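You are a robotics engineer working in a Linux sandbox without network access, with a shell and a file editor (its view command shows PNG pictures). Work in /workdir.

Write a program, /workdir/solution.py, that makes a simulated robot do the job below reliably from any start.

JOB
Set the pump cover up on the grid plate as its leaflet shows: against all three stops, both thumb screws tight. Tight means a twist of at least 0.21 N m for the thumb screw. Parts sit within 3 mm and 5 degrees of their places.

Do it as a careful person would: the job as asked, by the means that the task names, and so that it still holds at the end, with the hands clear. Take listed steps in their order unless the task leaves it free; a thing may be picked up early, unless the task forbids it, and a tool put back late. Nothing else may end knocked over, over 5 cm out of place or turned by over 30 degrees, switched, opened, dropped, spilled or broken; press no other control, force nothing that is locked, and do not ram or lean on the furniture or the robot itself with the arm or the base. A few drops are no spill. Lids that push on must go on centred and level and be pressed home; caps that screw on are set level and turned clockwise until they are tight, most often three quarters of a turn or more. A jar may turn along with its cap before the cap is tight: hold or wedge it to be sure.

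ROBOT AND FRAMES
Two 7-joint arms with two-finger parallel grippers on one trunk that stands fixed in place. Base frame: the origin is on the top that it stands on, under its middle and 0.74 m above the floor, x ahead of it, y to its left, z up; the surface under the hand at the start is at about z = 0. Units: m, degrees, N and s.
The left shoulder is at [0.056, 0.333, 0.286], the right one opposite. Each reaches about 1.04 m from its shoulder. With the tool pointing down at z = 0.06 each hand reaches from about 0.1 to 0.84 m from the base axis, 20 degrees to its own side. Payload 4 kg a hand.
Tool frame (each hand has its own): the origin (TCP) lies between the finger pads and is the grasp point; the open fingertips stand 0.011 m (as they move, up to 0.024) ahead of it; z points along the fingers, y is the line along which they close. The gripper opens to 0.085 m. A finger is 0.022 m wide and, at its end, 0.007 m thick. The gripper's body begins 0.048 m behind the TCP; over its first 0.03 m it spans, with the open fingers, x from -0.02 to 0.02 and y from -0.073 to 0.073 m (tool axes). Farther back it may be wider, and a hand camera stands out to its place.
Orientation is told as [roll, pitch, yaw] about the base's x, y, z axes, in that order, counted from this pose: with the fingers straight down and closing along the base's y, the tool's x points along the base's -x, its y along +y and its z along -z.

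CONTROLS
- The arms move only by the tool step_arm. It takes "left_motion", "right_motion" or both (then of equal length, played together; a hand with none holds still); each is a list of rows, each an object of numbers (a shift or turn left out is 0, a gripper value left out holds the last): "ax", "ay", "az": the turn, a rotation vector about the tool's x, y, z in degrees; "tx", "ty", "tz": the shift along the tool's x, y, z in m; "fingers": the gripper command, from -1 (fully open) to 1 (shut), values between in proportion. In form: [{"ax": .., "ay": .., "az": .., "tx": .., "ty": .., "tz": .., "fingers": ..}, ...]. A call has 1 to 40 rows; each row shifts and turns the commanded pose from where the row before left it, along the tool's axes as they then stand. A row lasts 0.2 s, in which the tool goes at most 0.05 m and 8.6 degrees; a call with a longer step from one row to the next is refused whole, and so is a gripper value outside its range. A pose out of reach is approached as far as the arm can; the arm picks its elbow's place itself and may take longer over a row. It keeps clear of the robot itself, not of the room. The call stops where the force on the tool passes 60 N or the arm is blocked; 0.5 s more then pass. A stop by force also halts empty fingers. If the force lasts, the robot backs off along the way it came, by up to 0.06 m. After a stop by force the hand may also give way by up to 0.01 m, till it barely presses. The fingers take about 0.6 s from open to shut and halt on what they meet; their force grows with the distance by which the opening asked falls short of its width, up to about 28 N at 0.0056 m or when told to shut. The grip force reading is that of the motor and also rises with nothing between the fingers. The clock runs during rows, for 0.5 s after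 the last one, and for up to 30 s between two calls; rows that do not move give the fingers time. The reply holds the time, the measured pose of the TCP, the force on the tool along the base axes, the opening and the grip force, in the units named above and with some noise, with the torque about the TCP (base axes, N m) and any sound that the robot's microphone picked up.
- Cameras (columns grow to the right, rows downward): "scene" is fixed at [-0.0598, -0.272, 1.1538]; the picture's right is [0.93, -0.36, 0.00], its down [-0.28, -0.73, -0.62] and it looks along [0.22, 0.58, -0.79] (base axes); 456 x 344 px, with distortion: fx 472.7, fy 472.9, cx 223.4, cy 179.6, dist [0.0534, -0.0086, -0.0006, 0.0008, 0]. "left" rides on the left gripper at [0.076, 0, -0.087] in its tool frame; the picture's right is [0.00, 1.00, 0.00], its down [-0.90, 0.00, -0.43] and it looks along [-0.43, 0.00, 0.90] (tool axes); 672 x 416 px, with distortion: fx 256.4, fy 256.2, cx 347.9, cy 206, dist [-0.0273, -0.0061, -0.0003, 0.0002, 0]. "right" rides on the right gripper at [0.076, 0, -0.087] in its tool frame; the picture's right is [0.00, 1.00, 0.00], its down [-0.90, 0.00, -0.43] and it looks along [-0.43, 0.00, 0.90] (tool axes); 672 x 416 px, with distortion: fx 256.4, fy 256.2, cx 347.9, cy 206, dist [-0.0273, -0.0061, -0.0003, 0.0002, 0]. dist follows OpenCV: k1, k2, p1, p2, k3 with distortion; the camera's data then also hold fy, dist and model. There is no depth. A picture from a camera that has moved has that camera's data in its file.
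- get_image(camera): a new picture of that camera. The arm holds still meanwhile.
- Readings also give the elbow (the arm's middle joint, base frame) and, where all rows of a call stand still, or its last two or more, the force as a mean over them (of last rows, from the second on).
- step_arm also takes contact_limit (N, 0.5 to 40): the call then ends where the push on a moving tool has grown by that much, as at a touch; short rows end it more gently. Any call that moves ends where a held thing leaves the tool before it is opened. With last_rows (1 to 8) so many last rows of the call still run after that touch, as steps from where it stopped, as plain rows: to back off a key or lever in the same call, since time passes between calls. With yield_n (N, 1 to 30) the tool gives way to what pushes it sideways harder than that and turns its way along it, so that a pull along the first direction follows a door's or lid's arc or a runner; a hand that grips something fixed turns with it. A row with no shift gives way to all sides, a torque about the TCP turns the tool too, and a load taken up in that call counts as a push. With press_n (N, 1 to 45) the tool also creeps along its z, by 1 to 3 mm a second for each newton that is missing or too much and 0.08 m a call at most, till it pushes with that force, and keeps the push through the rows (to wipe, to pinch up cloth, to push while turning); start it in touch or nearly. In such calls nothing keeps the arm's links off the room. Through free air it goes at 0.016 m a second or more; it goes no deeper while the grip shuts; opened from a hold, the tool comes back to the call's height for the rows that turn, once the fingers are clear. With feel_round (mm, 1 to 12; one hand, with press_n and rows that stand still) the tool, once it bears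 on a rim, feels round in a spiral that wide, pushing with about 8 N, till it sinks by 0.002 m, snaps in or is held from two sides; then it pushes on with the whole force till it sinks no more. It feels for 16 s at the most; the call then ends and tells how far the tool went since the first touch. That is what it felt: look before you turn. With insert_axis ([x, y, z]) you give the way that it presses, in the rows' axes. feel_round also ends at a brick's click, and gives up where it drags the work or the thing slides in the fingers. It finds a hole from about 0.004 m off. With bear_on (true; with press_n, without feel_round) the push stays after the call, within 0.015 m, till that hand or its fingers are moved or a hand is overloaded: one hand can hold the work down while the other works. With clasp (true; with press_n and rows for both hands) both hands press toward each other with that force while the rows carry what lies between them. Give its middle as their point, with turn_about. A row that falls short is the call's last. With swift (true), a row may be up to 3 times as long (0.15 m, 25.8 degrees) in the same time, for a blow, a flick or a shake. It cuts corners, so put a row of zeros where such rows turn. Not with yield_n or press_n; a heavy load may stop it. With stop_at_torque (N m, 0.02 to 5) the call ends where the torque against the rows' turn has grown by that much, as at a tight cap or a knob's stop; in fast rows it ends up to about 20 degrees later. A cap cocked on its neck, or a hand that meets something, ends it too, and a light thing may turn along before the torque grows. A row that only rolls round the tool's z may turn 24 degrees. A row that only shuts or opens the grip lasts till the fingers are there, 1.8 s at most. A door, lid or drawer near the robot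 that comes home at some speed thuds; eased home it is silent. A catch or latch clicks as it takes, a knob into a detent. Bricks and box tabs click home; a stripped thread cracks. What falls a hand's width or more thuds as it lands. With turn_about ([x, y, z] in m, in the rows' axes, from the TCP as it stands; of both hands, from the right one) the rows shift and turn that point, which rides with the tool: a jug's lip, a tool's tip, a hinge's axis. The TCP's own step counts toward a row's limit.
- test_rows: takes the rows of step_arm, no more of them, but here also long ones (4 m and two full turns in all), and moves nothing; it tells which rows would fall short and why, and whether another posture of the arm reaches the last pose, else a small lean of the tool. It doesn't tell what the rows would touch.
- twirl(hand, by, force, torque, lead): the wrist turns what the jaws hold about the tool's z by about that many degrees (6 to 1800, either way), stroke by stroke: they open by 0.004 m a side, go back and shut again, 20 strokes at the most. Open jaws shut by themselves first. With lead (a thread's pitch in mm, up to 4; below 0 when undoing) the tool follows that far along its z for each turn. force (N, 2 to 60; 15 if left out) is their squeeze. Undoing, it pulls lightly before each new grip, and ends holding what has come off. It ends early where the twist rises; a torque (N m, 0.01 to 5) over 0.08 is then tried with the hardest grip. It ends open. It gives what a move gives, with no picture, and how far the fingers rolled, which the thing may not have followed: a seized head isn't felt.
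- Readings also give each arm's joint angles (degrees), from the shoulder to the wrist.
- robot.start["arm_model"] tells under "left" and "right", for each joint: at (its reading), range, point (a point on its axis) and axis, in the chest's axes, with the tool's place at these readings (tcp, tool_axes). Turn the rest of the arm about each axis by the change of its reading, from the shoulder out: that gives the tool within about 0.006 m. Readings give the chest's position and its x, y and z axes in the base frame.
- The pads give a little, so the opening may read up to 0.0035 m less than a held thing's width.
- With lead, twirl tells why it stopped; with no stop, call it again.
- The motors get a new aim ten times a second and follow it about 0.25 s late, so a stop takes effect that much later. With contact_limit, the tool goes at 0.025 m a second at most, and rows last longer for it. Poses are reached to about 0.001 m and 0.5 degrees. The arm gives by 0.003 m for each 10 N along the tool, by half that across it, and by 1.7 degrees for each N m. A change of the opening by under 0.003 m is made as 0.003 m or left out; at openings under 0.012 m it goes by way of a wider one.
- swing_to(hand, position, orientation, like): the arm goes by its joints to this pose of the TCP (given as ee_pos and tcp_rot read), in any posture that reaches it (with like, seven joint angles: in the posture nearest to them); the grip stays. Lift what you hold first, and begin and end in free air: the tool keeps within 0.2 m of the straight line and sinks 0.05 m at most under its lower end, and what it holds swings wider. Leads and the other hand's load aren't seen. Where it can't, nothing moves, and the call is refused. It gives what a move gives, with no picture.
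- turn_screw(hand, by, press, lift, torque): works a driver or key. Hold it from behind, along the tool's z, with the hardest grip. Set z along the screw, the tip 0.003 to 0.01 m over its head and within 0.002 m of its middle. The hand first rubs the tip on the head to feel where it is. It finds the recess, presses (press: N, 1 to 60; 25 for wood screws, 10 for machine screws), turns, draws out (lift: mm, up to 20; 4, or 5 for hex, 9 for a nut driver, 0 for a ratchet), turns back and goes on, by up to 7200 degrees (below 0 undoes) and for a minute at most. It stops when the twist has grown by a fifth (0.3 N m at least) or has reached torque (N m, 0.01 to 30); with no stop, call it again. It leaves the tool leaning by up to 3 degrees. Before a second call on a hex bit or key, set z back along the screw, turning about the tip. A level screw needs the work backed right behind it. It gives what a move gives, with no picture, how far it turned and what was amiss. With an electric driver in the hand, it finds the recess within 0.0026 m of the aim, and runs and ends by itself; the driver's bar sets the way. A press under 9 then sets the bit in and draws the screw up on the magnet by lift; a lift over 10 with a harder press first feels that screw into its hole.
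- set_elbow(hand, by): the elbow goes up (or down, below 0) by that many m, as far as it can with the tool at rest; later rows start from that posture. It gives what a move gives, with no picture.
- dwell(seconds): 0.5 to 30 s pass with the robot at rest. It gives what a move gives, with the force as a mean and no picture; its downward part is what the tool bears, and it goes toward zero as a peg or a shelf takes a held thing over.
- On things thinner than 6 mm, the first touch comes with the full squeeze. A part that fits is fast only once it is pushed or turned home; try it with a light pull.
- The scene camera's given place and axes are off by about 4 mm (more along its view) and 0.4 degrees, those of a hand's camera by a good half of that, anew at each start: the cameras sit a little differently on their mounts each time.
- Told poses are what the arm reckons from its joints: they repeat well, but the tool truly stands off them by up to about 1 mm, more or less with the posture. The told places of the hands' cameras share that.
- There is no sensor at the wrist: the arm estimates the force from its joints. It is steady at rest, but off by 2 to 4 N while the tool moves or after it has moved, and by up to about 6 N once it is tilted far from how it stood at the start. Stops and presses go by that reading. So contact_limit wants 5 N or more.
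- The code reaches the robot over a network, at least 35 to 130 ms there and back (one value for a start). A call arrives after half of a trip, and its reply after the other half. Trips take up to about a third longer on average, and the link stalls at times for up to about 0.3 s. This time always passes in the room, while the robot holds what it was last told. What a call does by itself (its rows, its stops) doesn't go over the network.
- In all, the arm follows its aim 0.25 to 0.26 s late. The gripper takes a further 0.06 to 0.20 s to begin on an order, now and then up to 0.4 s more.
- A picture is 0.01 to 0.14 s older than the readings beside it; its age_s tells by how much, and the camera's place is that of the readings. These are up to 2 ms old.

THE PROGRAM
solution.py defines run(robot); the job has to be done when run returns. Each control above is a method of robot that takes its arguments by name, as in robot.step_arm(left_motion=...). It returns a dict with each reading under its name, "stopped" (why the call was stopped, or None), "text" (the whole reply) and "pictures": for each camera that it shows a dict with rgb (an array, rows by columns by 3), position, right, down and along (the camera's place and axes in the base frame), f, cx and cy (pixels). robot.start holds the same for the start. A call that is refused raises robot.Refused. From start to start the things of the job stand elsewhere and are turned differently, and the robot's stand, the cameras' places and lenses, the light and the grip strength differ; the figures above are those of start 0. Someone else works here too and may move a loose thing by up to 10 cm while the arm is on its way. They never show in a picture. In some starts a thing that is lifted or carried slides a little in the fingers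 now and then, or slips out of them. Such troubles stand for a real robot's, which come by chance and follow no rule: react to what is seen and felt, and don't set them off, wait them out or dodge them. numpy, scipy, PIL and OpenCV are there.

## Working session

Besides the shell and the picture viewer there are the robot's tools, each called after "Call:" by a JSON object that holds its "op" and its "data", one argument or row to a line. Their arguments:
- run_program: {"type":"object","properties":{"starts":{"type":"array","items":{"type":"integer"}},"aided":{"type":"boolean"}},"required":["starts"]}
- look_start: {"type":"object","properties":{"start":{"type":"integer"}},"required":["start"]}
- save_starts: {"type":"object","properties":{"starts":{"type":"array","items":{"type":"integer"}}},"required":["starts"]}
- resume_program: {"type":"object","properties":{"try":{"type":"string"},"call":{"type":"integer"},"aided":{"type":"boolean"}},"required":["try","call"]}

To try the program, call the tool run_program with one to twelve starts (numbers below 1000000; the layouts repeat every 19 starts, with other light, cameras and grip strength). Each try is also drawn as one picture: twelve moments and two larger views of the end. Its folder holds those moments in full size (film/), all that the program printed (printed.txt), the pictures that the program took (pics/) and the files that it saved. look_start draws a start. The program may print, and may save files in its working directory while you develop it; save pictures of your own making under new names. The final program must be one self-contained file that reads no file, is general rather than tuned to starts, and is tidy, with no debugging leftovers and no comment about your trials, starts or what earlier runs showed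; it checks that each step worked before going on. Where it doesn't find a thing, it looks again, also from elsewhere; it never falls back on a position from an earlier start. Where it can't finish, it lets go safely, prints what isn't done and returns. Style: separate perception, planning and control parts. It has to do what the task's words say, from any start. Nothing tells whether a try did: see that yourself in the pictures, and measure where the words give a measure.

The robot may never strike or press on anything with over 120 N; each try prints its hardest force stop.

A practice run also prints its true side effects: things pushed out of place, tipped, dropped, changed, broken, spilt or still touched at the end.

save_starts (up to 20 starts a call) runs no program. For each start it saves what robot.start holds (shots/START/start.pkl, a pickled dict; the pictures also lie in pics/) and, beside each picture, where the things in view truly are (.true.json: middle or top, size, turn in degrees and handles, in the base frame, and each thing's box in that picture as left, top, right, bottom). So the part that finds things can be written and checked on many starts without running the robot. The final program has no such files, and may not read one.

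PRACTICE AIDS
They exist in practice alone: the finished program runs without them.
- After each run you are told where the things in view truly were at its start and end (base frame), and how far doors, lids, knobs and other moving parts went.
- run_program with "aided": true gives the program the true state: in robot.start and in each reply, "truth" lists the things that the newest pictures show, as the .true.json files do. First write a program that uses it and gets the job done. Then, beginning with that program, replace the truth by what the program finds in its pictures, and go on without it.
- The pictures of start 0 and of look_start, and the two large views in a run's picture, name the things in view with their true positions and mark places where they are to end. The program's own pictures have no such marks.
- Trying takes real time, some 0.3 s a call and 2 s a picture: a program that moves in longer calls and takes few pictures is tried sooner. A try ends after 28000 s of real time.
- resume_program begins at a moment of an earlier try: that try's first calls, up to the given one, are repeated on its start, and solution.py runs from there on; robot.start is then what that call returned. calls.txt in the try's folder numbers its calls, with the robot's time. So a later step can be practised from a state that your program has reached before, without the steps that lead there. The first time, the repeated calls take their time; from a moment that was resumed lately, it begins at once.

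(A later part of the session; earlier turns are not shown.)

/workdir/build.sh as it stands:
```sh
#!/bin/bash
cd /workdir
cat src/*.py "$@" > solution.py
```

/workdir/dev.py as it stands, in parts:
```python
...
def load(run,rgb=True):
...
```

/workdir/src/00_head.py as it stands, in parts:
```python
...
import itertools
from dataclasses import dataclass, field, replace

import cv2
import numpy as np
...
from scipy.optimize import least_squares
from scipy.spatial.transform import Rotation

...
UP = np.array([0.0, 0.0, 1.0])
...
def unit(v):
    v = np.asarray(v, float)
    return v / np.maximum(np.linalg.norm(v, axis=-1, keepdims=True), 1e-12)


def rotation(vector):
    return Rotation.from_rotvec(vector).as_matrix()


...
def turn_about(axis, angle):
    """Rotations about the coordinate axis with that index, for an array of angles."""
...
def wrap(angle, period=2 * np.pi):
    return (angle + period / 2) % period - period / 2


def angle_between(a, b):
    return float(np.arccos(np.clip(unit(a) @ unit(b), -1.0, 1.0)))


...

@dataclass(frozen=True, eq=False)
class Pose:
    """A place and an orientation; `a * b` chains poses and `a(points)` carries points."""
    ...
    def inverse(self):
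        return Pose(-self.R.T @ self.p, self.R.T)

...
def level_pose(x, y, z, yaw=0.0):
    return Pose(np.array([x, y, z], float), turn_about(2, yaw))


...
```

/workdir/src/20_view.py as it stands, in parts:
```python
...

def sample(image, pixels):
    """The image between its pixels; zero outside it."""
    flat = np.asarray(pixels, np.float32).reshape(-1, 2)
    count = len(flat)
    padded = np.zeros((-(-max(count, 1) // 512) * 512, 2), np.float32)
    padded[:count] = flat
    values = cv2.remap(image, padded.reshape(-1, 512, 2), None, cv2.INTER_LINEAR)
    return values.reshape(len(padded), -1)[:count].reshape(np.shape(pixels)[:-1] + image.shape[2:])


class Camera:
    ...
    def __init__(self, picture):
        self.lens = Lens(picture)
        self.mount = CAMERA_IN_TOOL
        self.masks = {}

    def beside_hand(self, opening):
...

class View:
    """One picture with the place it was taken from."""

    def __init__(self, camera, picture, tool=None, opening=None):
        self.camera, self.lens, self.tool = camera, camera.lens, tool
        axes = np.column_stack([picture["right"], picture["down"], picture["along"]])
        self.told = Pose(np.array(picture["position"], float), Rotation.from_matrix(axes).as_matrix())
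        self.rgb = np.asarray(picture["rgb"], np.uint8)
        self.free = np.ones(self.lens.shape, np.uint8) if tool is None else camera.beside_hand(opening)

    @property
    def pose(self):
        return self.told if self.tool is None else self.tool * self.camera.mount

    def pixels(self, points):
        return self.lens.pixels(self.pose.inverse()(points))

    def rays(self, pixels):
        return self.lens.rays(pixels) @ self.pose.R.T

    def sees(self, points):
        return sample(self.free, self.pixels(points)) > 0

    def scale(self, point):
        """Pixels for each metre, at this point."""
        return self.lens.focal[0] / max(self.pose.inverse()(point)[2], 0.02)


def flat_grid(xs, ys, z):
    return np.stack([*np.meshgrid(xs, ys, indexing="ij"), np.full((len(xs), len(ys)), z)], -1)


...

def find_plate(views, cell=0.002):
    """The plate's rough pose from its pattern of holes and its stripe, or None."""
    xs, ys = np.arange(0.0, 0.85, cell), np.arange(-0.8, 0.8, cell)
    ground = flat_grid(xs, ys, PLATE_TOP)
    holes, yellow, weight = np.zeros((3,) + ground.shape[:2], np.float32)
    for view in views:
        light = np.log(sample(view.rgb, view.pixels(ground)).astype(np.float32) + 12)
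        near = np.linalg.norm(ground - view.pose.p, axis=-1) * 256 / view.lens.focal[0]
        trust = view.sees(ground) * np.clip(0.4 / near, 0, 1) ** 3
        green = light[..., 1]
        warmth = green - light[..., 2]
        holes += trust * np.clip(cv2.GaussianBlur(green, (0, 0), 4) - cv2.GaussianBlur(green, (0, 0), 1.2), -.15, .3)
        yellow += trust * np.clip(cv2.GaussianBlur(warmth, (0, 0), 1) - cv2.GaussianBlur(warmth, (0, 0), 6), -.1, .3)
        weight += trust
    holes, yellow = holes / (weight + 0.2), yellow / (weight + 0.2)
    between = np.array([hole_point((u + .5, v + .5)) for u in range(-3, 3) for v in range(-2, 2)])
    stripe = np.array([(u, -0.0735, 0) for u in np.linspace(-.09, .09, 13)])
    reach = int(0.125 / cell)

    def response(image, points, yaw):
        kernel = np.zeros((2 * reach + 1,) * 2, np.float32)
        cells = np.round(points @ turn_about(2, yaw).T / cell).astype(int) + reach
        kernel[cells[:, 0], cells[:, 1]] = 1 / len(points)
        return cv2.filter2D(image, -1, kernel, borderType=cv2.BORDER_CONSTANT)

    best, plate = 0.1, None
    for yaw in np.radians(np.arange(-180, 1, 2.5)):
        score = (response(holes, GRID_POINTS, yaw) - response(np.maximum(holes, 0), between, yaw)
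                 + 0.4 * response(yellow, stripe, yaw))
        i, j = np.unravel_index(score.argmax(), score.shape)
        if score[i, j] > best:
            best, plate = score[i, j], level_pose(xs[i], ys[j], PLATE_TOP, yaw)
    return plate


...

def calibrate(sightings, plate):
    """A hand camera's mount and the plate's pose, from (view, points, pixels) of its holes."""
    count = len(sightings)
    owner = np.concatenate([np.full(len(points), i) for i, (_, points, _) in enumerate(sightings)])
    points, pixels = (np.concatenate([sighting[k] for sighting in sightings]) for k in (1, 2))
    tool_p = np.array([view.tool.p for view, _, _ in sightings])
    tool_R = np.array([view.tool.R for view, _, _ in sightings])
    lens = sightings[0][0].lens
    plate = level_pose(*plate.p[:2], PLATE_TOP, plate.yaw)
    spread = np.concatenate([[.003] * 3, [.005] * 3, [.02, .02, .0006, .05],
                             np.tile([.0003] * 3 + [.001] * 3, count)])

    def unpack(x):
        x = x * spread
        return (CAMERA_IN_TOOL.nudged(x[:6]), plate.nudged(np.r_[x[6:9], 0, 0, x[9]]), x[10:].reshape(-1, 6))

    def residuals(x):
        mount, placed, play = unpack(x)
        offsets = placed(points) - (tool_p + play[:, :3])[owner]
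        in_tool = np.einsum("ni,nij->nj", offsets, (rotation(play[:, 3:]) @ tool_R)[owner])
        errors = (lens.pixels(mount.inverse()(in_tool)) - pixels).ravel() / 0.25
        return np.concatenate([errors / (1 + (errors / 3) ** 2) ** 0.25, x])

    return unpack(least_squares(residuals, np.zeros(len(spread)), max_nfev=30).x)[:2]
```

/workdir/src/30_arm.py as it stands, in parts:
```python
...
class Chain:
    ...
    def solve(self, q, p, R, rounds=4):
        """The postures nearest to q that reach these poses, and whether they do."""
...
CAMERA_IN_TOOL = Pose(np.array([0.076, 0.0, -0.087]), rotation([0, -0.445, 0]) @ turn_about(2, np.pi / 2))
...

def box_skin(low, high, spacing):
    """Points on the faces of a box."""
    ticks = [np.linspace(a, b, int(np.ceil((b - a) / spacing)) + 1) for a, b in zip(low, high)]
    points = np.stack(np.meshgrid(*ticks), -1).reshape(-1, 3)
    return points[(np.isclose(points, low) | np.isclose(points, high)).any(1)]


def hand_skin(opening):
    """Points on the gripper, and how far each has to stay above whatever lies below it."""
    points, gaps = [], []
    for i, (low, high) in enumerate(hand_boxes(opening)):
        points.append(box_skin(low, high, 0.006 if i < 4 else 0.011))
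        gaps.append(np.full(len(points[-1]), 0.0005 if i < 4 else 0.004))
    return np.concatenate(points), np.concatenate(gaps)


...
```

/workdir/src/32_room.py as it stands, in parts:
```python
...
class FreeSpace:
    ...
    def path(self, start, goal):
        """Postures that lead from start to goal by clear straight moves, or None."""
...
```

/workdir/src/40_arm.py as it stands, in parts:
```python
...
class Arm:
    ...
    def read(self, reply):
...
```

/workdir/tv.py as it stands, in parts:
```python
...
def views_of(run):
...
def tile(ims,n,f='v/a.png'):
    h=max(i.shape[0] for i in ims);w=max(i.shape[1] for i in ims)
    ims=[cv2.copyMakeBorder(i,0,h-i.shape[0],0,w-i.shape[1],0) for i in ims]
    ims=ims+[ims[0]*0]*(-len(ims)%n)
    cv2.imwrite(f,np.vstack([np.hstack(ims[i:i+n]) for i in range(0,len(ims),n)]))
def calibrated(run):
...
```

View /workdir/v/a.png

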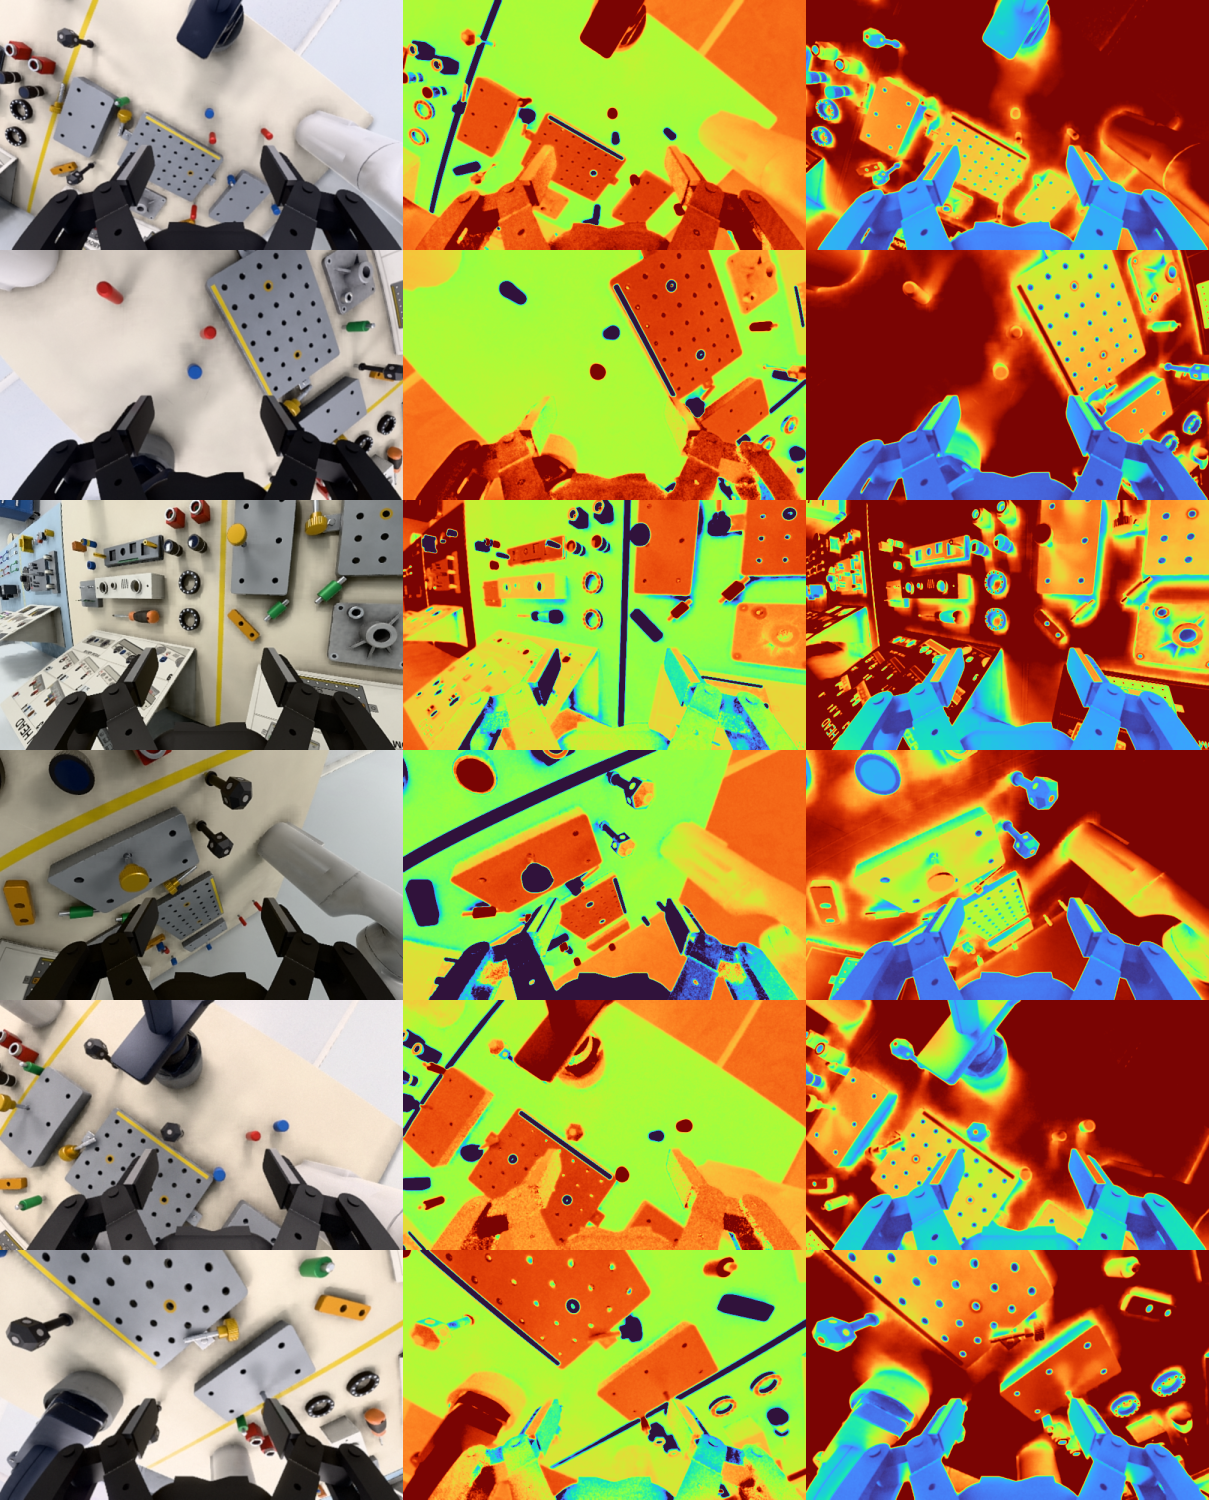

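```bash
cd /workdir && cat > src/10_kit.py <<'E'

# ======================================================================================
# The kit and its leaflet. Lengths are in metres, but shapes are given in millimetres.
# The plate's frame lies at its middle hole, on its top, with x to the right and y away from
# the yellow stripe. A round part's frame lies at its lower tip, with z along it.
# ======================================================================================

MM = 0.001
PITCH = 0.030
PLATE_TOP = 0.016
GRID = [(u, v) for u in range(-3, 4) for v in range(-2, 3)]
INSERTS = [(-2, 0), (2, 0)]
HOLE_RADIUS = 0.004
PEG_LENGTH = 0.013


def hole_point(hole):
    return np.array([hole[0] * PITCH, hole[1] * PITCH, 0.0])


GRID_POINTS = np.array([hole_point(hole) for hole in GRID])


def lathe(*rings, at=(0, 0), sides=32):
    """The corners of a convex solid made of rings, each given as (height, radius)."""
    turn = np.arange(sides) * 2 * np.pi / sides
    return MM * np.concatenate([
        np.column_stack([at[0] + r * np.cos(turn), at[1] + r * np.sin(turn), np.full(sides, z)])
        for z, r in rings])


def slab(xs, ys, zs, rounding):
    """The corners of a block whose upright edges are rounded."""
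    return np.concatenate([
        lathe((zs[0], rounding), (zs[1], rounding), at=(x, y), sides=12)
        for x in (xs[0] + rounding, xs[1] - rounding) for y in (ys[0] + rounding, ys[1] - rounding)])


@dataclass(frozen=True, eq=False)
class Kind:
    """One sort of part: its convex pieces in its own paint and in bare metal, and its holes."""
    name: str
    paint: str
    painted: list
    bare: list = ()
    holes: list = ()        # (x, y, z, radius) of each mouth
    flat: bool = False      # lies on its face; all others are round
    lying: float = 90.0     # its tilt when it lies on the bench
    facets: int = 0         # turns about z that look the same; 0 for any

    @property
    def pieces(self):
        return [*self.painted, *self.bare]

    @cached_property
    def corners(self):
        return np.concatenate(self.pieces)

    @cached_property
    def middle(self):
        """The middle of its painted bulk."""
        hulls = [ConvexHull(piece) for piece in self.painted]
        return np.average([(h.min_bound + h.max_bound) / 2 for h in hulls], 0, [h.volume for h in hulls])

    @cached_property
    def skin(self):
        """Points spread closely over its surface."""
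        points = []
        for piece in self.pieces:
            inner = piece.mean(0)
            planes = ConvexHull(piece - inner).equations
            rays = box_skin(piece.min(0), piece.max(0), 0.0014) - inner
            points.append(inner + rays / (rays @ planes[:, :3].T / -planes[:, 3]).max(1, keepdims=True))
        return np.concatenate(points)


PEG = lathe((0, 3.2), (0.7, 3.8), (13, 3.8))
REST = Kind("rest", "blue", [lathe((13, 10), (33, 10))], [PEG])
STOP = Kind("stop", "red", [lathe((13, 8), (48, 8), (51, 5))], [PEG])
POST = Kind("heel post", "green", [lathe((13, 9), (40, 9), (41, 8))], [PEG, lathe((41, 3.8), (49, 3.8), (52, 1.5))])
TOWER = Kind("tower", "black", [lathe((13, 8), (17, 8)), lathe((17, 5), (55, 5)),
                                lathe((55, 7.5), (61, 15), (73, 15), (81, 6.5), sides=6)],
             [PEG], lying=96.0, facets=6)
SCREW = Kind("thumb screw", "gold", [lathe((46, 7), (56, 7)), lathe((56, 14), (69, 14))],
             [lathe((0, 3), (1, 3.8), (46, 3.8))], lying=80.0)
STRAP = Kind("strap", "orange", [slab((-32, 40), (-10, 10), (0, 12), 2)],
             holes=[(0, 0, 12, 4.5), (30, 0, 12, 4)], flat=True, facets=1)
COVER = Kind("cover", "grey", [slab((-51.7, 51.7), (-42, 52), (0, 8), 6), lathe((8, 17), (34, 17)),
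                               lathe((8, 9), (16, 9), at=(25, -28))],
             holes=[(0, 0, 34, 9), (25, -28, 16, 4.5)]
             + [(x, y, 10, 2.75) for x in (-43.2, 43.2) for y in (-33.5, 43.5)], flat=True, facets=1)
PLATE = Kind("plate", "grey", [slab((-110, 110), (-80, 80), (-16, 0), 4),
                               slab((-135, 135), (-12, 12), (-16, -8), 1)], flat=True, facets=1)
COUNTS = {REST: 3, STOP: 3, POST: 2, COVER: 1, STRAP: 2, SCREW: 2, TOWER: 2}


@dataclass(eq=False)
class Part:
    kind: Kind
    pose: Pose

    @property
    def middle(self):
        return self.pose(self.kind.middle)
E
python3 - <<'E'
import re
p='/workdir/src/00_head.py';s=open(p).read()
s=s.replace("from dataclasses import dataclass, field, replace\n","from dataclasses import dataclass, field, replace\nfrom functools import cached_property, lru_cache\n")
s=s.replace("from scipy.spatial.transform","from scipy.spatial import ConvexHull\nfrom scipy.spatial.transform")
s=s.replace('''@dataclass(frozen=True, eq=False)
class Pose:''','''def ramp(x, low, high):
    """0 at low and beyond it, 1 at high and beyond it."""
    return np.clip((x - low) / (high - low), 0, 1)


def box_skin(low, high, spacing):
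    """Points on the faces of a box."""
    ticks = [np.linspace(a, b, int(np.ceil((b - a) / spacing)) + 1) for a, b in zip(low, high)]
    points = np.stack(np.meshgrid(*ticks), -1).reshape(-1, 3)
    return points[(np.isclose(points, low) | np.isclose(points, high)).any(1)]


@dataclass(frozen=True, eq=False)
class Pose:''')
open(p,'w').write(s)
p='/workdir/src/30_arm.py';s=open(p).read()
i=s.index('def box_skin');j=s.index('def hand_skin')
s=s[:i]+s[j:]
open(p,'w').write(s)
p='/workdir/src/20_view.py';s=open(p).read()
s=s.replace('''        self.mount = CAMERA_IN_TOOL
        self.masks''','''        self.mount = CAMERA_IN_TOOL
        self.white = np.array([0.97, 1.0, 1.06], np.float32)
        self.masks''')
s=s.replace('''

def flat_grid(''','''
    @cached_property
    def paints(self):
        """For each paint, how much each pixel looks like it, from 0 to 255."""
        red, green, blue = cv2.split(
            (cv2.GaussianBlur(self.rgb.astype(np.float32), (0, 0), 0.6) + 8) / self.camera.white)
        a, b = np.log(red / green), np.log(blue / green)
        light = np.maximum(np.maximum(red, green), blue) / np.percentile(green[self.free > 0], 80)
        hue = (red - green) / np.maximum(red - blue, 1)
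        lit, warm = ramp(light, .25, .4), ramp(-b, .4, .8) * ramp(light, .2, .35)
        plain = ramp(np.maximum(np.abs(a), np.abs(b)), .7, .45)
        paints = {
            "red": ramp(a, .55, 1.0) * ramp(hue, .6, .75),
            "blue": ramp(b - a, .5, 1.0) * ramp(b, .1, .3),
            "green": ramp(np.minimum(-a, -b), .12, .4),
            "orange": warm * ramp(hue, .29, .35) * ramp(hue, .65, .55),
            "gold": warm * ramp(hue, .19, .24) * ramp(hue, .4, .34),
            "black": ramp(light, .5, .3) * plain,
            "grey": ramp(np.abs(b - a), .16, .1) * ramp(np.abs(a), .2, .1) * lit,
            "bench": np.maximum(ramp(a - b, .1, .16) * ramp(a - b, .55, .45) * ramp(a, -.08, -.02) * lit,
                                warm * ramp(hue, .22, .18) * ramp(hue, 0, .05))}
        paints["bench"][self.rgb.min(-1) > 232] = 1
        return {name: (255 * paint).astype(np.uint8) for name, paint in paints.items()}

    @cached_property
    def labels(self):
        """Each pixel's paint as an index into PAINTS."""
        stack = np.stack([self.paints.get(name, np.full(self.lens.shape, 100, np.uint8)) for name in PAINTS[1:]])
        return (stack.argmax(0) + 1).astype(np.uint8) * self.free


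def flat_grid(''')
s=s.replace('''class View:''','''PAINTS = ["unseen", "other", "bench", "grey", "black", "red", "blue", "green", "orange", "gold"]


class View:''')
s=s.replace('''def sample(image, pixels):
    """The image between its pixels; zero outside it."""''','''def sample(image, pixels, method=cv2.INTER_LINEAR):
    """The image between its pixels; zero outside it."""''').replace("None, cv2.INTER_LINEAR)","None, method)")
s=s.replace('''def calibrate(sightings''','''def plate_colour(views, plate):
    """How the grey plate looks to the camera that took these views."""
    colours = np.concatenate([sample(view.rgb, view.pixels(plate(BETWEEN_HOLES)))[view.sees(plate(BETWEEN_HOLES))]
                              for view in views]).astype(np.float32) + 8
    return np.median(colours / colours[:, 1:2], 0)


def calibrate(sightings''')
s=s.replace('''    between = np.array([hole_point((u + .5, v + .5)) for u in range(-3, 3) for v in range(-2, 2)])
''','').replace("between, yaw","BETWEEN_HOLES, yaw")
s=s.replace('''def find_plate(''','''BETWEEN_HOLES = np.array([hole_point((u + .5, v + .5)) for u in range(-3, 3) for v in range(-2, 2)])


def find_plate(''')
open(p,'w').write(s)
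E
cat > src/22_parts.py <<'E'

# ======================================================================================
# Perception: fitting a part's shape to pictures
# ======================================================================================

@dataclass
class Outline:
    """Points on the edges that a part shows in a view, with the normals that lead off it."""
    points: np.ndarray
    pixels: np.ndarray
    normals: np.ndarray
    bare: np.ndarray
    shown: float


def trace(corners, pixels, spacing):
    """Evenly spaced points round a convex figure: their places, pixels and outward normals."""
    order = cv2.convexHull(pixels.astype(np.float32), returnPoints=False)[:, 0]
    corners, pixels = corners[order], pixels[order]
    steps = np.roll(pixels, -1, 0) - pixels
    lengths = np.maximum(np.linalg.norm(steps, axis=1), 1e-6)
    normals = steps[:, ::-1] * [1, -1] / lengths[:, None]
    ends = np.cumsum(lengths)
    at = np.arange(0, ends[-1], max(spacing, ends[-1] / 150))
    i = np.searchsorted(ends, at)
    share = (1 - (ends[i] - at) / lengths[i])[:, None]
    points = corners[i] + share * (np.roll(corners, -1, 0) - corners)[i]
    return points, pixels[i] + share * steps[i], normals[i], (normals, (normals * pixels).sum(1))


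def outline(kind, pose, view, with_bare=False, spacing=2.0):
    figures = [trace(pose(piece), view.pixels(pose(piece)), spacing)
               for piece in (kind.pieces if with_bare else kind.painted)]
    rows = []
    for i, (points, pixels, normals, _) in enumerate(figures):
        bare, keep = i >= len(kind.painted), np.ones(len(points), bool)
        for j, (*_, (sides, limits)) in enumerate(figures):
            if j != i and (bare or j < len(kind.painted)):
                keep &= (pixels @ sides.T - limits).max(1) > 1.0
        rows.append((points[keep], pixels[keep], normals[keep], np.full(keep.sum(), bare)))
    if unit(view.pose.p - pose.p) @ pose.axis > 0.45:
        for x, y, z, radius in kind.holes:
            rim = pose(lathe((z, radius), at=(x, y), sides=24))
            points, pixels, normals, _ = trace(rim, view.pixels(rim), spacing / 2)
            rows.append((points, pixels, -normals, np.zeros(len(points), bool)))
    points, pixels, normals, bare = (np.concatenate(column) for column in zip(*rows))
    keep = sample(view.free, pixels) > 0
    return Outline(points[keep], pixels[keep], normals[keep], bare[keep], keep.mean() if len(keep) else 0.0)


def find_edges(view, paint, line, reach):
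    """How far along each normal the part's edge is seen, in pixels, and how plainly."""
    ticks = np.arange(-reach - 2, reach + 2.1, 0.5)
    probes = line.pixels[:, None] + ticks[:, None] * line.normals[:, None]
    painted = sample(view.paints[paint], probes) / 255.0
    colours = sample(view.rgb, probes).astype(np.float32)
    falls = painted[:, 1:-7] - painted[:, 7:-1]
    changes = np.linalg.norm(colours[:, 2:-6] - colours[:, 6:-2], axis=-1)
    strength = np.where(line.bare[:, None], changes / (changes + 35), falls)
    best = (strength * (1 - 0.4 * (ticks[4:-4] / (reach + 0.5)) ** 2)).argmax(1)
    rows = np.arange(len(best))
    across = colours[rows[:, None], best[:, None] + np.arange(9)]
    span = across[:, :1] - across[:, -1:]
    inside = np.clip(((across - across[:, -1:]) * span).sum(-1) / ((span ** 2).sum(-1) + 1), 0, 1)
    offsets = ticks[best + 4] + np.where(line.bare, 0, np.clip(0.5 * inside.sum(1) - 2.25, -1, 1))
    return offsets, np.clip(strength[rows, best], 0, 1)


LOOSE = np.array([0.01, 0.01, 0.01, 0.4, 0.4, 0.4])
COARSE, FINE = (9, 6, 4, 2.5), (3, 2, 1.5)


def fit(kind, pose, views, reaches, spread=LOOSE, frame=np.eye(3)):
    """The pose that lays the part's outline on the views. The spread tells how far it is
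    expected to shift along and turn about the frame's axes."""
    turn = np.kron(np.eye(2), frame)
    prior = turn @ np.diag(1 / np.asarray(spread) ** 2) @ turn.T
    moved = np.zeros(6)
    for reach in reaches:
        pivot, rows = pose(kind.middle), []
        for view in views:
            line = outline(kind, pose, view, with_bare=reach < 2.5)
            if len(line.points) > 5:
                offsets, strength = find_edges(view, kind.paint, line, reach)
                local = view.pose.inverse()(line.points)
                slant = -(line.normals * local[:, :2]).sum(1) / local[:, 2]
                pull = np.column_stack([line.normals, slant]) @ view.pose.R.T * view.lens.focal[0] / local[:, 2:]
                weight = ramp(strength, 0.25, 0.7) * np.where(line.bare, 0.5, 1) * 100 / (40 + len(offsets))
                rows.append((np.hstack([pull, np.cross(line.points - pivot, pull)]), offsets, weight))
        if not rows:
            break
        J, offsets, weight = (np.concatenate(column) for column in zip(*rows))
        step = np.zeros(6)
        for width in (reach, reach / 2, reach / 3):
            trust = weight / (1 + ((offsets - J @ step) / width) ** 2) ** 2
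            step = np.linalg.solve((J.T * trust) @ J + prior, (J.T * trust) @ offsets - prior @ moved)
        moved += step
        turned = rotation(step[3:]) @ pose.R
        pose = Pose(pivot + step[:3] - turned @ kind.middle, turned)
    return pose


def support(kind, pose, view, reach=1.0, bare=False):
    """The share of the painted or bare outline that a view bears out, or None if little shows."""
    line = outline(kind, pose, view, with_bare=bare)
    if line.shown < 0.5 or (line.bare == bare).sum() < 4:
        return None
    offsets, strength = find_edges(view, kind.paint, line, reach)
    return float((ramp(strength, 0.2, 0.6) * (np.abs(offsets) < reach + 0.5))[line.bare == bare].mean())


def agreement(kind, pose, views, **options):
    """How well the views bear a pose out, allowing for some of them being blocked."""
    shares = sorted(s for s in (support(kind, pose, view, **options) for view in views) if s is not None)
    return float(np.mean(shares[len(shares) // 3:])) if shares else 0.0


def best_views(views, point, count):
    """Views that show a point large and from different sides."""
    worth = {view: view.scale(point) * ramp(unit(view.pose.p - point)[2], 0.2, 0.5)
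             for view in views if view.sees(point)}
    chosen = []
    while worth and len(chosen) < count:
        chosen.append(max(worth, key=worth.get))
        del worth[chosen[-1]]
        for view in worth:
            worth[view] *= 0.4 + 0.6 * ramp(angle_between(view.pose.p - point, chosen[-1].pose.p - point), 0, 0.6)
    return chosen


def centred(kind, point, R):
    return Pose(point - R @ kind.middle, R)


def reversed_pose(kind, pose):
    """The pose with the part's two ends swapped."""
    return centred(kind, pose(kind.middle), pose.R @ turn_about(2 if kind.flat else 1, np.pi))


def resting_turn(kind, R):
    """The nearest orientation in which the part rests on a level face, or None if far off."""
    tilt = np.degrees(angle_between(R[:, 2], UP))
    for resting, leeway in ((0.0, 7), (180.0, 7), (kind.lying, 3.5)):
        if abs(tilt - resting) < leeway:
            return rotation(unit(np.cross(UP, R[:, 2])) * np.radians(resting - tilt)) @ R
    return None


def refine(kind, pose, views, reaches=FINE):
    """The best pose near a rough one, level if the part seems to rest on something level."""
    if kind is TOWER:
        pose = max((fit(kind, Pose(pose.p, pose.R @ turn_about(2, spin)), views, reaches)
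                    for spin in np.radians([0, 20, 40])), key=lambda p: agreement(kind, p, views))
    pose = fit(kind, pose, views, reaches)
    level = resting_turn(kind, pose.R)
    if level is not None:
        across = unit(np.cross(UP, level[:, 2]) + [1e-6, 0, 0])
        rolls = 0.3 if kind is TOWER and abs(level[2, 2]) < 0.5 else 1e-4
        pose = fit(kind, centred(kind, pose(kind.middle), level), views, FINE[1:],
                   [0.01, 0.01, 0.01, 1e-4, rolls, 0.3], np.column_stack([across, np.cross(UP, across), UP]))
    return pose


def right_way_round(kind, pose, views):
    """Of a part whose paint looks alike from both ends, the pose that its metal bears out."""
    if kind not in (REST, STOP, POST, STRAP):
        return pose
    other = refine(kind, reversed_pose(kind, pose), views)

    def merit(candidate):
        return agreement(kind, candidate, views) + (0 if kind.flat else agreement(kind, candidate, views, bare=True))

    return max(pose, other, key=merit)


# ======================================================================================
# Perception: finding the parts
# ======================================================================================

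BENCH_LOW, BENCH_HIGH = np.array([-0.385, -0.40, -PLATE_TOP]), np.array([0.42, 0.235, 0.075])


class Votes:
    """For the cells of a box over the bench, which share of the views show each paint there."""
    CELL = 0.004

    def __init__(self, views, plate, low=BENCH_LOW, high=BENCH_HIGH):
        low, high = np.maximum(low, BENCH_LOW), np.minimum(high, BENCH_HIGH)
        ticks = [np.arange(a + self.CELL / 2, b, self.CELL) for a, b in zip(low, high)]
        self.cells = plate(np.stack(np.meshgrid(*ticks, indexing="ij"), -1))
        flat = self.cells.reshape(-1, 3)
        counts = np.zeros((len(PAINTS), len(flat)), np.uint8)
        for view in views:
            near = np.flatnonzero(((flat - view.pose.p) ** 2).sum(1) < 0.6 ** 2)
            counts[sample(view.labels, view.pixels(flat[near]), cv2.INTER_NEAREST), near] += 1
        self.counts = counts.reshape((-1,) + self.cells.shape[:3])
        self.seen = self.counts[1:].sum(0, dtype=np.uint8)

    def share(self, *paints):
        count = sum(self.counts[PAINTS.index(paint)] for paint in paints).astype(np.float32)
        return (count >= 2) * count / (self.seen + np.float32(0.5))

    def blobs(self, kind):
        """Places where a part of this kind may be, the likeliest first."""
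        solid = ramp(self.share("black" if kind is COVER else kind.paint), 0.35, 0.85)
        dense = ndimage.gaussian_filter(solid, 1.5, mode="constant")
        if kind is COVER:
            dense *= ndimage.uniform_filter(self.share("grey")[..., :2].mean(-1), 21)[..., None] * 2
        for _ in range(14):
            peak = np.unravel_index(dense.argmax(), dense.shape)
            if dense[peak] < 0.06:
                return
            span = 9 if kind is STRAP else 5
            around = tuple(slice(max(i - span, 0), i + span + 1) for i in peak)
            weights = solid[around].ravel() ** 2 + 1e-9
            yield np.average(self.cells[around].reshape(-1, 3), 0, weights)
            dense[around[:2]] *= np.linalg.norm((self.cells[around[:2]] - self.cells[peak])[..., :2], axis=-1) > span * self.CELL


def guesses(kind, point):
    """Rough poses for a part whose paint was seen round a point."""
    if kind is COVER:
        return [level_pose(*point[:2], 0.0, yaw) for yaw in np.radians(range(0, 360, 10))]
    if kind is STRAP:
        return [centred(kind, point, turn_about(2, yaw)) for yaw in np.radians(range(0, 180, 15))]
    ends = 180 if kind in (REST, STOP, POST) else 360
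    turns = [turn_about(2, yaw) @ turn_about(1, np.radians(kind.lying)) for yaw in np.radians(range(0, ends, 30))]
    bulk = np.array([0, 0, 0.067]) if kind is TOWER else kind.middle
    return [Pose(point - R @ bulk, R) for R in [np.eye(3), *turns] + [turn_about(1, np.pi)] * (ends > 180)]


def identify(kind, point, views):
    """The best pose for a part of this kind near a point, and how well the views bear it out."""
    views = best_views(views, point, 4)
    if len(views) < 2:
        return None, 0.0
    rough = sorted(guesses(kind, point), key=lambda pose: -agreement(kind, pose, views[:3], reach=4.0))
    pose = max((fit(kind, pose, views, COARSE) for pose in rough[:3]), key=lambda p: agreement(kind, p, views))
    if agreement(kind, pose, views) > 0.4:
        pose = right_way_round(kind, refine(kind, pose, views), views)
    return pose, agreement(kind, pose, views)


def find_parts(kind, votes, views, known=()):
    """The parts of a kind that the views show, apart from known ones, the surest first."""
    found = []
    for point in votes.blobs(kind):
        taken = [part for part in [*known, *(part for _, part in found)] if part.kind is kind]
        if all(np.linalg.norm(part.pose(kind.corners) - point, axis=1).min() > 0.008 or kind is STRAP
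               and np.linalg.norm(part.middle - point) > 0.02 for part in taken):
            pose, sureness = identify(kind, point, views)
            if sureness > SURE and all(np.linalg.norm(p.middle - pose(kind.middle)) > 0.012 for p in taken):
                found.append((sureness, Part(kind, pose)))
    return sorted(found, key=lambda pair: -pair[0])


SURE = 0.4
E
./build.sh; cat >> tv.py <<'E'
def ready(run):
    import os,pickle
    f=run+'/cal.pkl'
    if not os.path.exists(f):
        rig,V,st,P=calibrated(run)
        pickle.dump(({a.side:(a.camera.mount.p,a.camera.mount.R) for a in rig.arms},{k:(p.p,p.R) for k,p in P.items()}),open(f,'wb'))
    M,P=pickle.load(open(f,'rb'));rig,V,st=views_of(run);P={k:Pose(*p) for k,p in P.items()}
    for a in rig.arms:
        a.camera.mount=Pose(*M[a.side])
        if a.side in P: a.camera.white=plate_colour([v for v in V if v.side==a.side],P[a.side])
    return rig,V,st,P
KN={k.name.split()[-1]:k for k in COUNTS}
def truth_of(V):
    T={}
    for v in V:
        for t in v.truth or []:
            if t['name'].split()[-1] in KN: T[tuple(t['centre'])]=t
    return list(T.values())
def bbox_centre(p): c=p.kind.corners; return p.pose((c.min(0)+c.max(0))/2)
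def overlay(v,part,half=0.05,size=300):
    c=v.pixels(part.middle);h=half*v.scale(part.middle);k=size/2/h
    M=np.array([[k,0,size/2-k*c[0]],[0,k,size/2-k*c[1]]])
    im=cv2.warpAffine(v.rgb[:,:,::-1],M,(size,size),flags=cv2.INTER_CUBIC)
    for p in outline(part.kind,part.pose,v,True).pixels: cv2.circle(im,tuple(int(round(x*8)) for x in M@[*p,1]),6,(255,0,255),-1,cv2.LINE_AA,3)
    return im
E
cat > t.py <<'E'
from tv import *
import time,sys
for run in ['007_start1','008_start6','008_start13','008_start14']:
    rig,V,st,P=ready('runs/'+run); pl=list(P.values())[0]; T=truth_of(V)
    t0=time.time(); S=V[:10]; votes=Votes(S,pl); print(run,'votes',time.time()-t0)
    for k in COUNTS:
        t0=time.time();F=find_parts(k,votes,S);out=[]
        for s,p in F:
            t=min([t for t in T if KN[t['name'].split()[-1]] is k],key=lambda t:np.linalg.norm(t['centre']-bbox_centre(p)))
            out.append(f"{s:.2f} e{((bbox_centre(p)-t['centre'])*1e3).round(1)} T{np.degrees(angle_between(p.pose.axis,UP)):.0f}/{t['tilt']}"+(f" y{wrap(np.degrees(p.pose.yaw)-t['yaw'],360/k.facets):.1f}" if k.facets else ''))
        print(f' {k.name} {time.time()-t0:.1f}s',' | '.join(out))
E
python3 t.py
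```

```text
left [-1.1992  0.3144  1.5076] [0.3131 0.0702 0.0159] -89.94471316974696
right [-2.3021  1.5315 -0.9292] [0.3121 0.0705 0.0159] -89.89858330133256
007_start1 votes 1.6254491806030273
 rest 0.4s 0.89 e[-2.9  2.9 -3. ] T9/0 | 0.88 e[-1.  -0.2  9.5] T169/0 | 0.59 e[-4.1  7.9 -8.3] T100/180
 stop 1.0s 1.00 e[-1.1  0.2 -1. ] T0/0 | 1.00 e[-1.4  0.2 -1. ] T0/0 | 0.91 e[-1.   1.1 -1.1] T0/0 | 0.59 e[  62.1 -465.9  -25.7] T79/0 | 0.48 e[  64.3 -380.6   -3. ] T162/0 | 0.46 e[  65.5 -452.2  -17.2] T72/0 | 0.44 e[  60.7 -386.3  -21.5] T90/0
 heel post 0.4s 0.87 e[-0.1  1.   1.4] T0/0 | 0.82 e[-0.4  0.6  2.2] T0/0
 cover 6.4s 0.88 e[-1.3  1.1  0.4] T0/0 y0.3
 strap 0.9s 0.79 e[-0.   1.9 -0.1] T0/0 y-0.4 | 0.79 e[-1.3  1.   0.5] T0/0 y-0.3 | 0.53 e[  2.7 -13.6  11.2] T79/0 y-33.0
 thumb screw 0.8s 0.99 e[-0.2  1.4  0.6] T80/80 | 0.94 e[-0.1  0.5 -0.6] T80/80
 tower 1.2s 0.73 e[165.  -76.9 -34. ] T13/0 y-28.6 | 0.65 e[ 154.1 -166.1  -23.3] T70/0 y4.6
left [ 1.9943 -0.3684 -3.4404] [0.313  0.4196 0.0159] -90.02473008989149
008_start6 votes 1.1934449672698975
 rest 0.3s 1.00 e[ 0.  -0.2 10.8] T180/0 | 1.00 e[0.3 0.6 9.9] T168/0 | 0.85 e[ 0.7 -0.8  1.2] T180/180
 stop 0.9s 1.00 e[-0.2 -0.4 -0.2] T0/0 | 0.98 e[ 0.6 -0.6 -0.1] T90/90 | 0.97 e[-0.4 -0.3 -0.1] T0/0 | 0.53 e[-194.4 -467.8    3.1] T90/90 | 0.50 e[-199.3 -526.8    6.2] T65/90
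 heel post 0.5s 0.95 e[-0.2  0.6 -0. ] T90/90 | 0.94 e[0.8 0.3 0.5] T90/90
 cover 8.2s 0.88 e[-0.5  0.6 -0.3] T0/0 y-0.5
 strap 1.3s 1.00 e[-0.   0.7  0. ] T0/0 y-0.1 | 0.99 e[ 0.5 -0.2 -0.2] T0/0 y0.3
 thumb screw 1.5s 0.98 e[0.1 0.9 0.3] T80/80 | 0.94 e[-1.7  3.6 54.5] T171/0
 tower 2.2s 0.96 e[0.6 0.1 1. ] T0/0 y-0.9 | 0.63 e[116.8 -56.5  15.4] T170/0 y8.7 | 0.48 e[ 238.5 -146.1  -38. ] T110/0 y-7.4
left [ 0.6188 -0.2335 -1.0034] [0.213  0.07   0.0158] -90.05879683202122
right [ 1.2115 -1.3076 -1.7199] [0.213  0.0697 0.0162] -90.03346068115677
008_start13 votes 1.2501506805419922
 rest 0.2s 1.00 e[ 4.5  0.3 -2.9] T16/0 | 0.87 e[-0.   0.3  9.3] T166/0 | 0.87 e[-0.1  0.1 10.6] T172/0
 stop 0.7s 1.00 e[ 0.2  0.8 -0.3] T0/0 | 0.92 e[ 0.6  0.1 -1.2] T0/0 | 0.85 e[ 0.4  0.3 -0.9] T0/0 | 0.62 e[ 110.9 -443.9   34.4] T64/0 | 0.50 e[ 119.5 -461.4  -22.5] T90/0 | 0.50 e[ 120.1 -506.7   -1. ] T100/0 | 0.45 e[ 128.5 -451.8   -4.5] T103/0
 heel post 0.2s 0.86 e[ 0.2 -0.4  1.6] T0/0 | 0.76 e[ 0.  -0.   7.4] T180/0
 cover 6.8s 0.89 e[ 0.1 -0.3 -0.3] T0/0 y-0.3
 strap 0.7s 0.94 e[-0.1 -0.3  0.5] T0/0 y0.3 | 0.72 e[0.3 0.1 0.2] T10/0 y2.2
 thumb screw 0.6s 1.00 e[-3.2  4.9  1.2] T10/0 | 0.91 e[ 0.3 -2.1 -5.1] T87/98
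 tower 1.3s 
left [ 0.7143 -1.4133 -4.2068] [0.3128 0.07   0.0157] -89.94029186998081
right [-0.3391 -0.1008 -1.8795] [0.3128 0.0698 0.016 ] -89.98515306459105
008_start14 votes 1.0925109386444092
 rest 0.2s 0.99 e[ 0.5 -0.3 10.4] T172/0 | 0.93 e[ 0.4  0.2 -2.2] T0/0 | 0.90 e[-0.2  0.2 -1.8] T0/0
 stop 0.7s 1.00 e[-0.2  0.2 -0.6] T0/0 | 1.00 e[-0.3 -0.3 -0.8] T0/0 | 1.00 e[-0.4  0.  -0.1] T0/0 | 0.57 e[ 181.1 -477.6  -10.3] T129/0 | 0.54 e[ 185.4 -552.1  -21.2] T74/0
 heel post 0.2s 0.91 e[-0.   0.2  2.4] T180/0 | 0.86 e[ 0.3 -0.2  0.8] T0/0
 cover 4.4s 0.90 e[ 0.3 -0.7 -1. ] T0/0 y0.3
 strap 0.5s 0.96 e[-0.2 -0.3 -0.8] T0/0 y0.4 | 0.96 e[ 0.1 -0.4 -0.6] T0/0 y-0.0
 thumb screw 0.7s 1.00 e[-0.3 -0.4 -1.5] T0/0 | 0.96 e[-0.8 -0.1 -1.2] T80/80
 tower 1.1s 0.78 e[ 262.5 -121.7   -5.1] T13/84 y-10.7 | 0.72 e[ 251.1 -205.    14.5] T81/84 y-7.5 | 0.40 e[-77.  132.7  24.6] T120/84 y18.6
```

```bash
cd /workdir && cat > t.py <<'E'
from tv import *
ims=[]
rig,V,st,P=ready('runs/008_start6'); pl=list(P.values())[0]; T=truth_of(V)
def crop(v,c,half=0.04,size=330):
    p=v.pixels(c);h=half*v.scale(c);k=size/2/h
    return cv2.warpAffine(v.rgb[:,:,::-1],np.array([[k,0,size/2-k*p[0]],[0,k,size/2-k*p[1]]]),(size,size),flags=cv2.INTER_CUBIC)
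for t in T:
    n=t['name'].split()[-1];c=np.array(t['centre'])
    if n=='post' or (n=='screw' and t['tilt']>0):
        ims+=[crop(v,c) for v in best_views(V,c,5)]
for n,h in(('strap',.045),('cover',.07)):
    c=np.array([t for t in T if n in t['name']][0]['centre']); ims+=[crop(v,c,h) for v in best_views(V,c,2 if n=='strap' else 3)]
tile(ims,5)
E
python3 t.py
```

```text
(no output)
```

View /workdir/v/a.png

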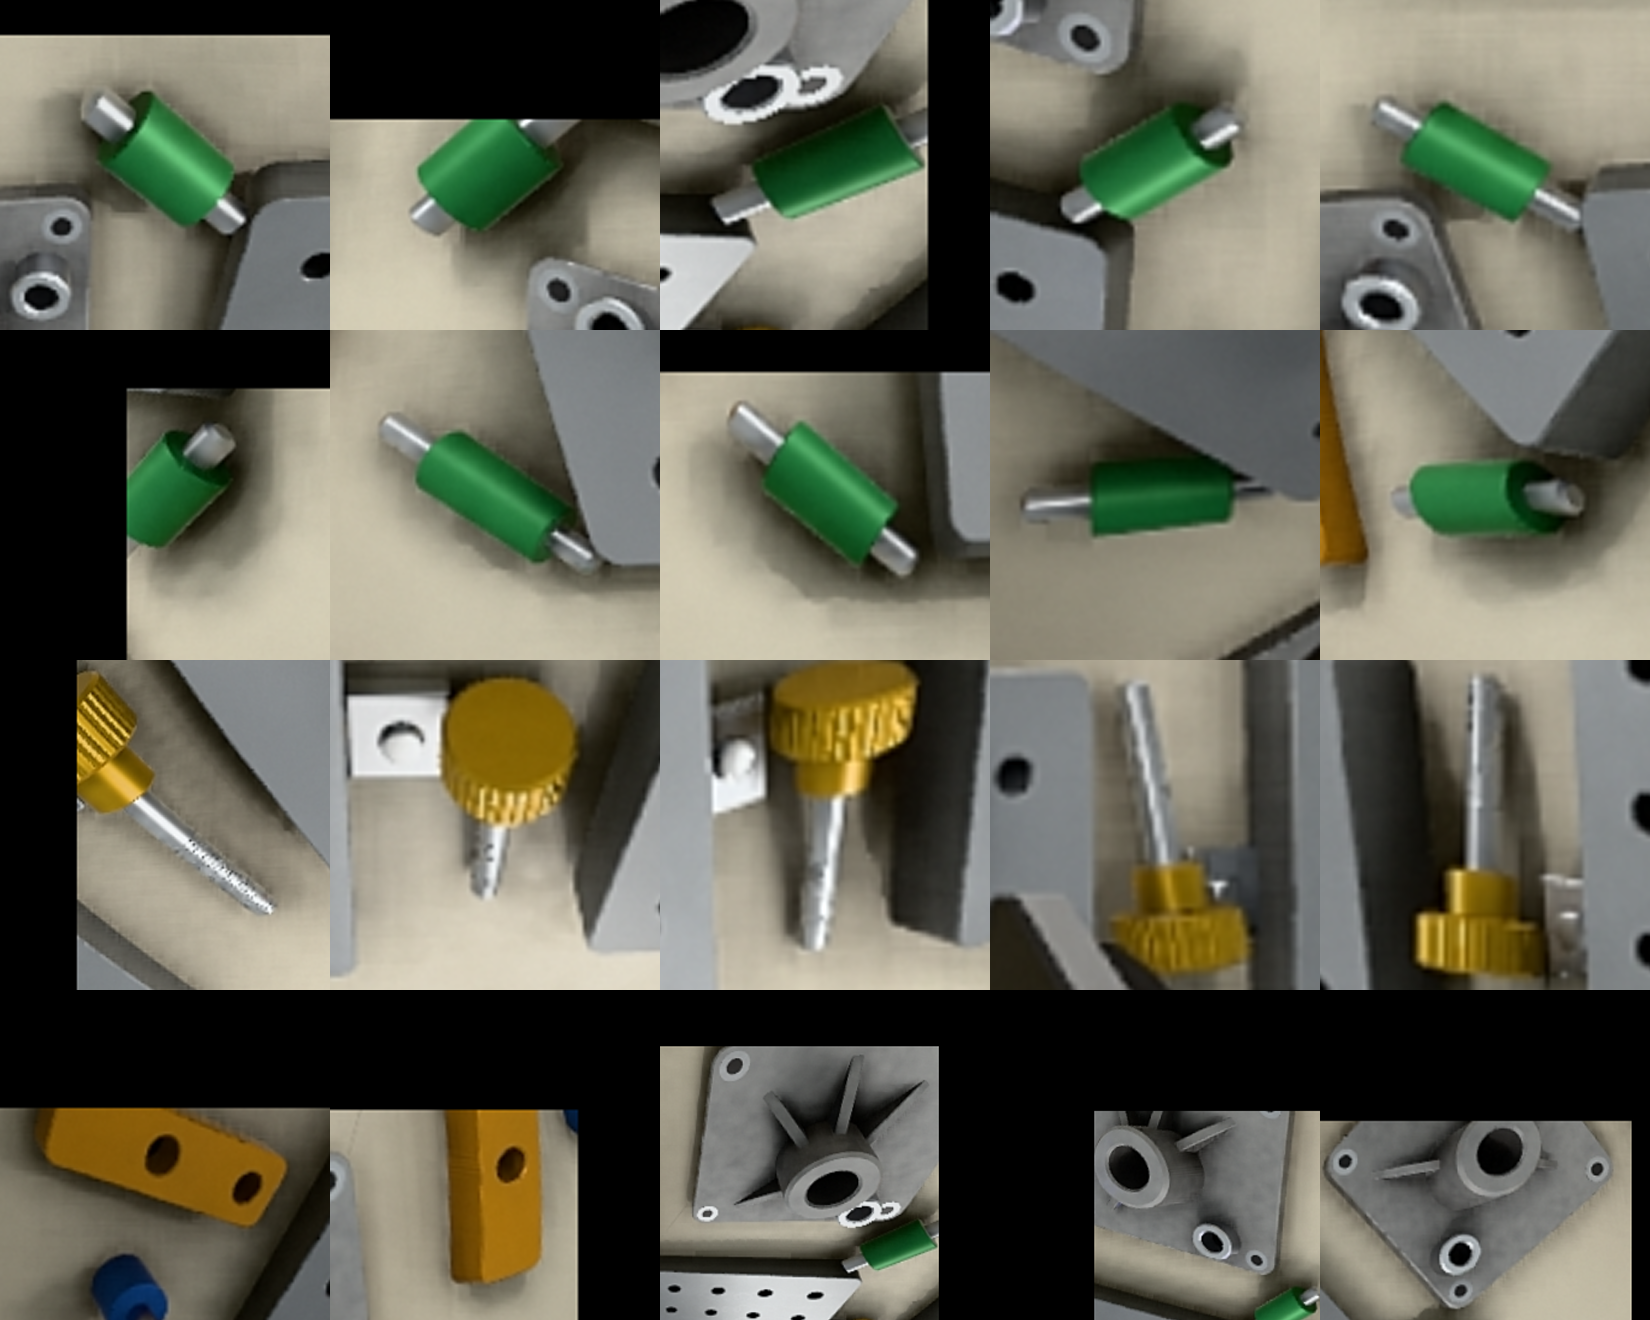

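```bash
cd /workdir && python3 - <<'E'
p='/workdir/src/22_parts.py';s=open(p).read()
s=s.replace('''    worth = {view: view.scale(point) * ramp(unit(view.pose.p - point)[2], 0.2, 0.5)
             for view in views if view.sees(point)}
''','''    around = point + 0.03 * np.concatenate([np.eye(3), -np.eye(3)[:2]])
    worth = {view: view.sees(around).mean() ** 3 * ramp(unit(view.pose.p - point)[2], 0.2, 0.5)
             / np.linalg.norm(view.pose.p - point) for view in views if view.sees(point)}
''')
open(p,'w').write(s)
E
./build.sh; cat > t.py <<'E'
from tv import *
ims=[]
def side(v,pose,z0=-.008,z1=.060,k=8000):
    c=pose([0,0,.026]);w=unit(np.cross(pose.axis,v.pose.p-c))
    Z,W=np.meshgrid(np.arange(z0,z1,1/k),np.arange(-.012,.012,1/k))
    pts=pose.p+Z[...,None]*pose.axis+W[...,None]*w
    im=cv2.remap(v.rgb,v.pixels(pts).astype(np.float32),None,cv2.INTER_CUBIC)
    f=(im+8.)/v.camera.white;ch=(ramp(np.log(f[...,2]/f[...,0]),-.3,.05)*255).astype(np.uint8)
    out=np.hstack([im[:,:,::-1],cv2.cvtColor(ch,cv2.COLOR_GRAY2BGR)])
    for z in (0,.013,.041,.052):
        for o in (0,im.shape[1]): x=int((z-z0)*k)+o; out[:40,x]=out[-40:,x]=(255,0,255)
    cv2.putText(out,'%.0f %.0f'%(np.degrees(angle_between(pose.axis,v.pose.p-c)),1e3*np.linalg.norm(v.pose.p-c)),(2,14),0,.5,(0,0,255))
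    return out
rig,V,st,P=ready('runs/008_start6'); pl=list(P.values())[0]; T=truth_of(V)
for t in T:
    if 'post' in t['name']:
        c=np.array(t['centre']);pose,s=identify(POST,c,V);print(t,pose.p,pose.axis,s)
        W=[v for v in V if v.sees(pose(POST.corners)).all() and abs(unit(v.pose.p-c)@pose.axis)<.5]
        ims+=[side(v,pose) for v in best_views(W,c,3)]
tile(ims,1)
E
python3 t.py
```

```text
{'name': 'green heel post', 'centre': [0.414, 0.304, 0.009], 'size': [0.018, 0.018, 0.052], 'yaw': -131.0, 'tilt': 90, 'foot_top_z': [-0.002, 0.019]} [0.395  0.3206 0.0089] [ 0.753 -0.658  0.   ] 0.9417285601109131
{'name': 'green heel post', 'centre': [0.449, 0.229, 0.009], 'size': [0.018, 0.018, 0.052], 'yaw': -133.0, 'tilt': 90, 'foot_top_z': [-0.002, 0.019]} [0.4676 0.2119 0.0084] [-0.7374  0.6754 -0.    ] 0.9537518037518038
```

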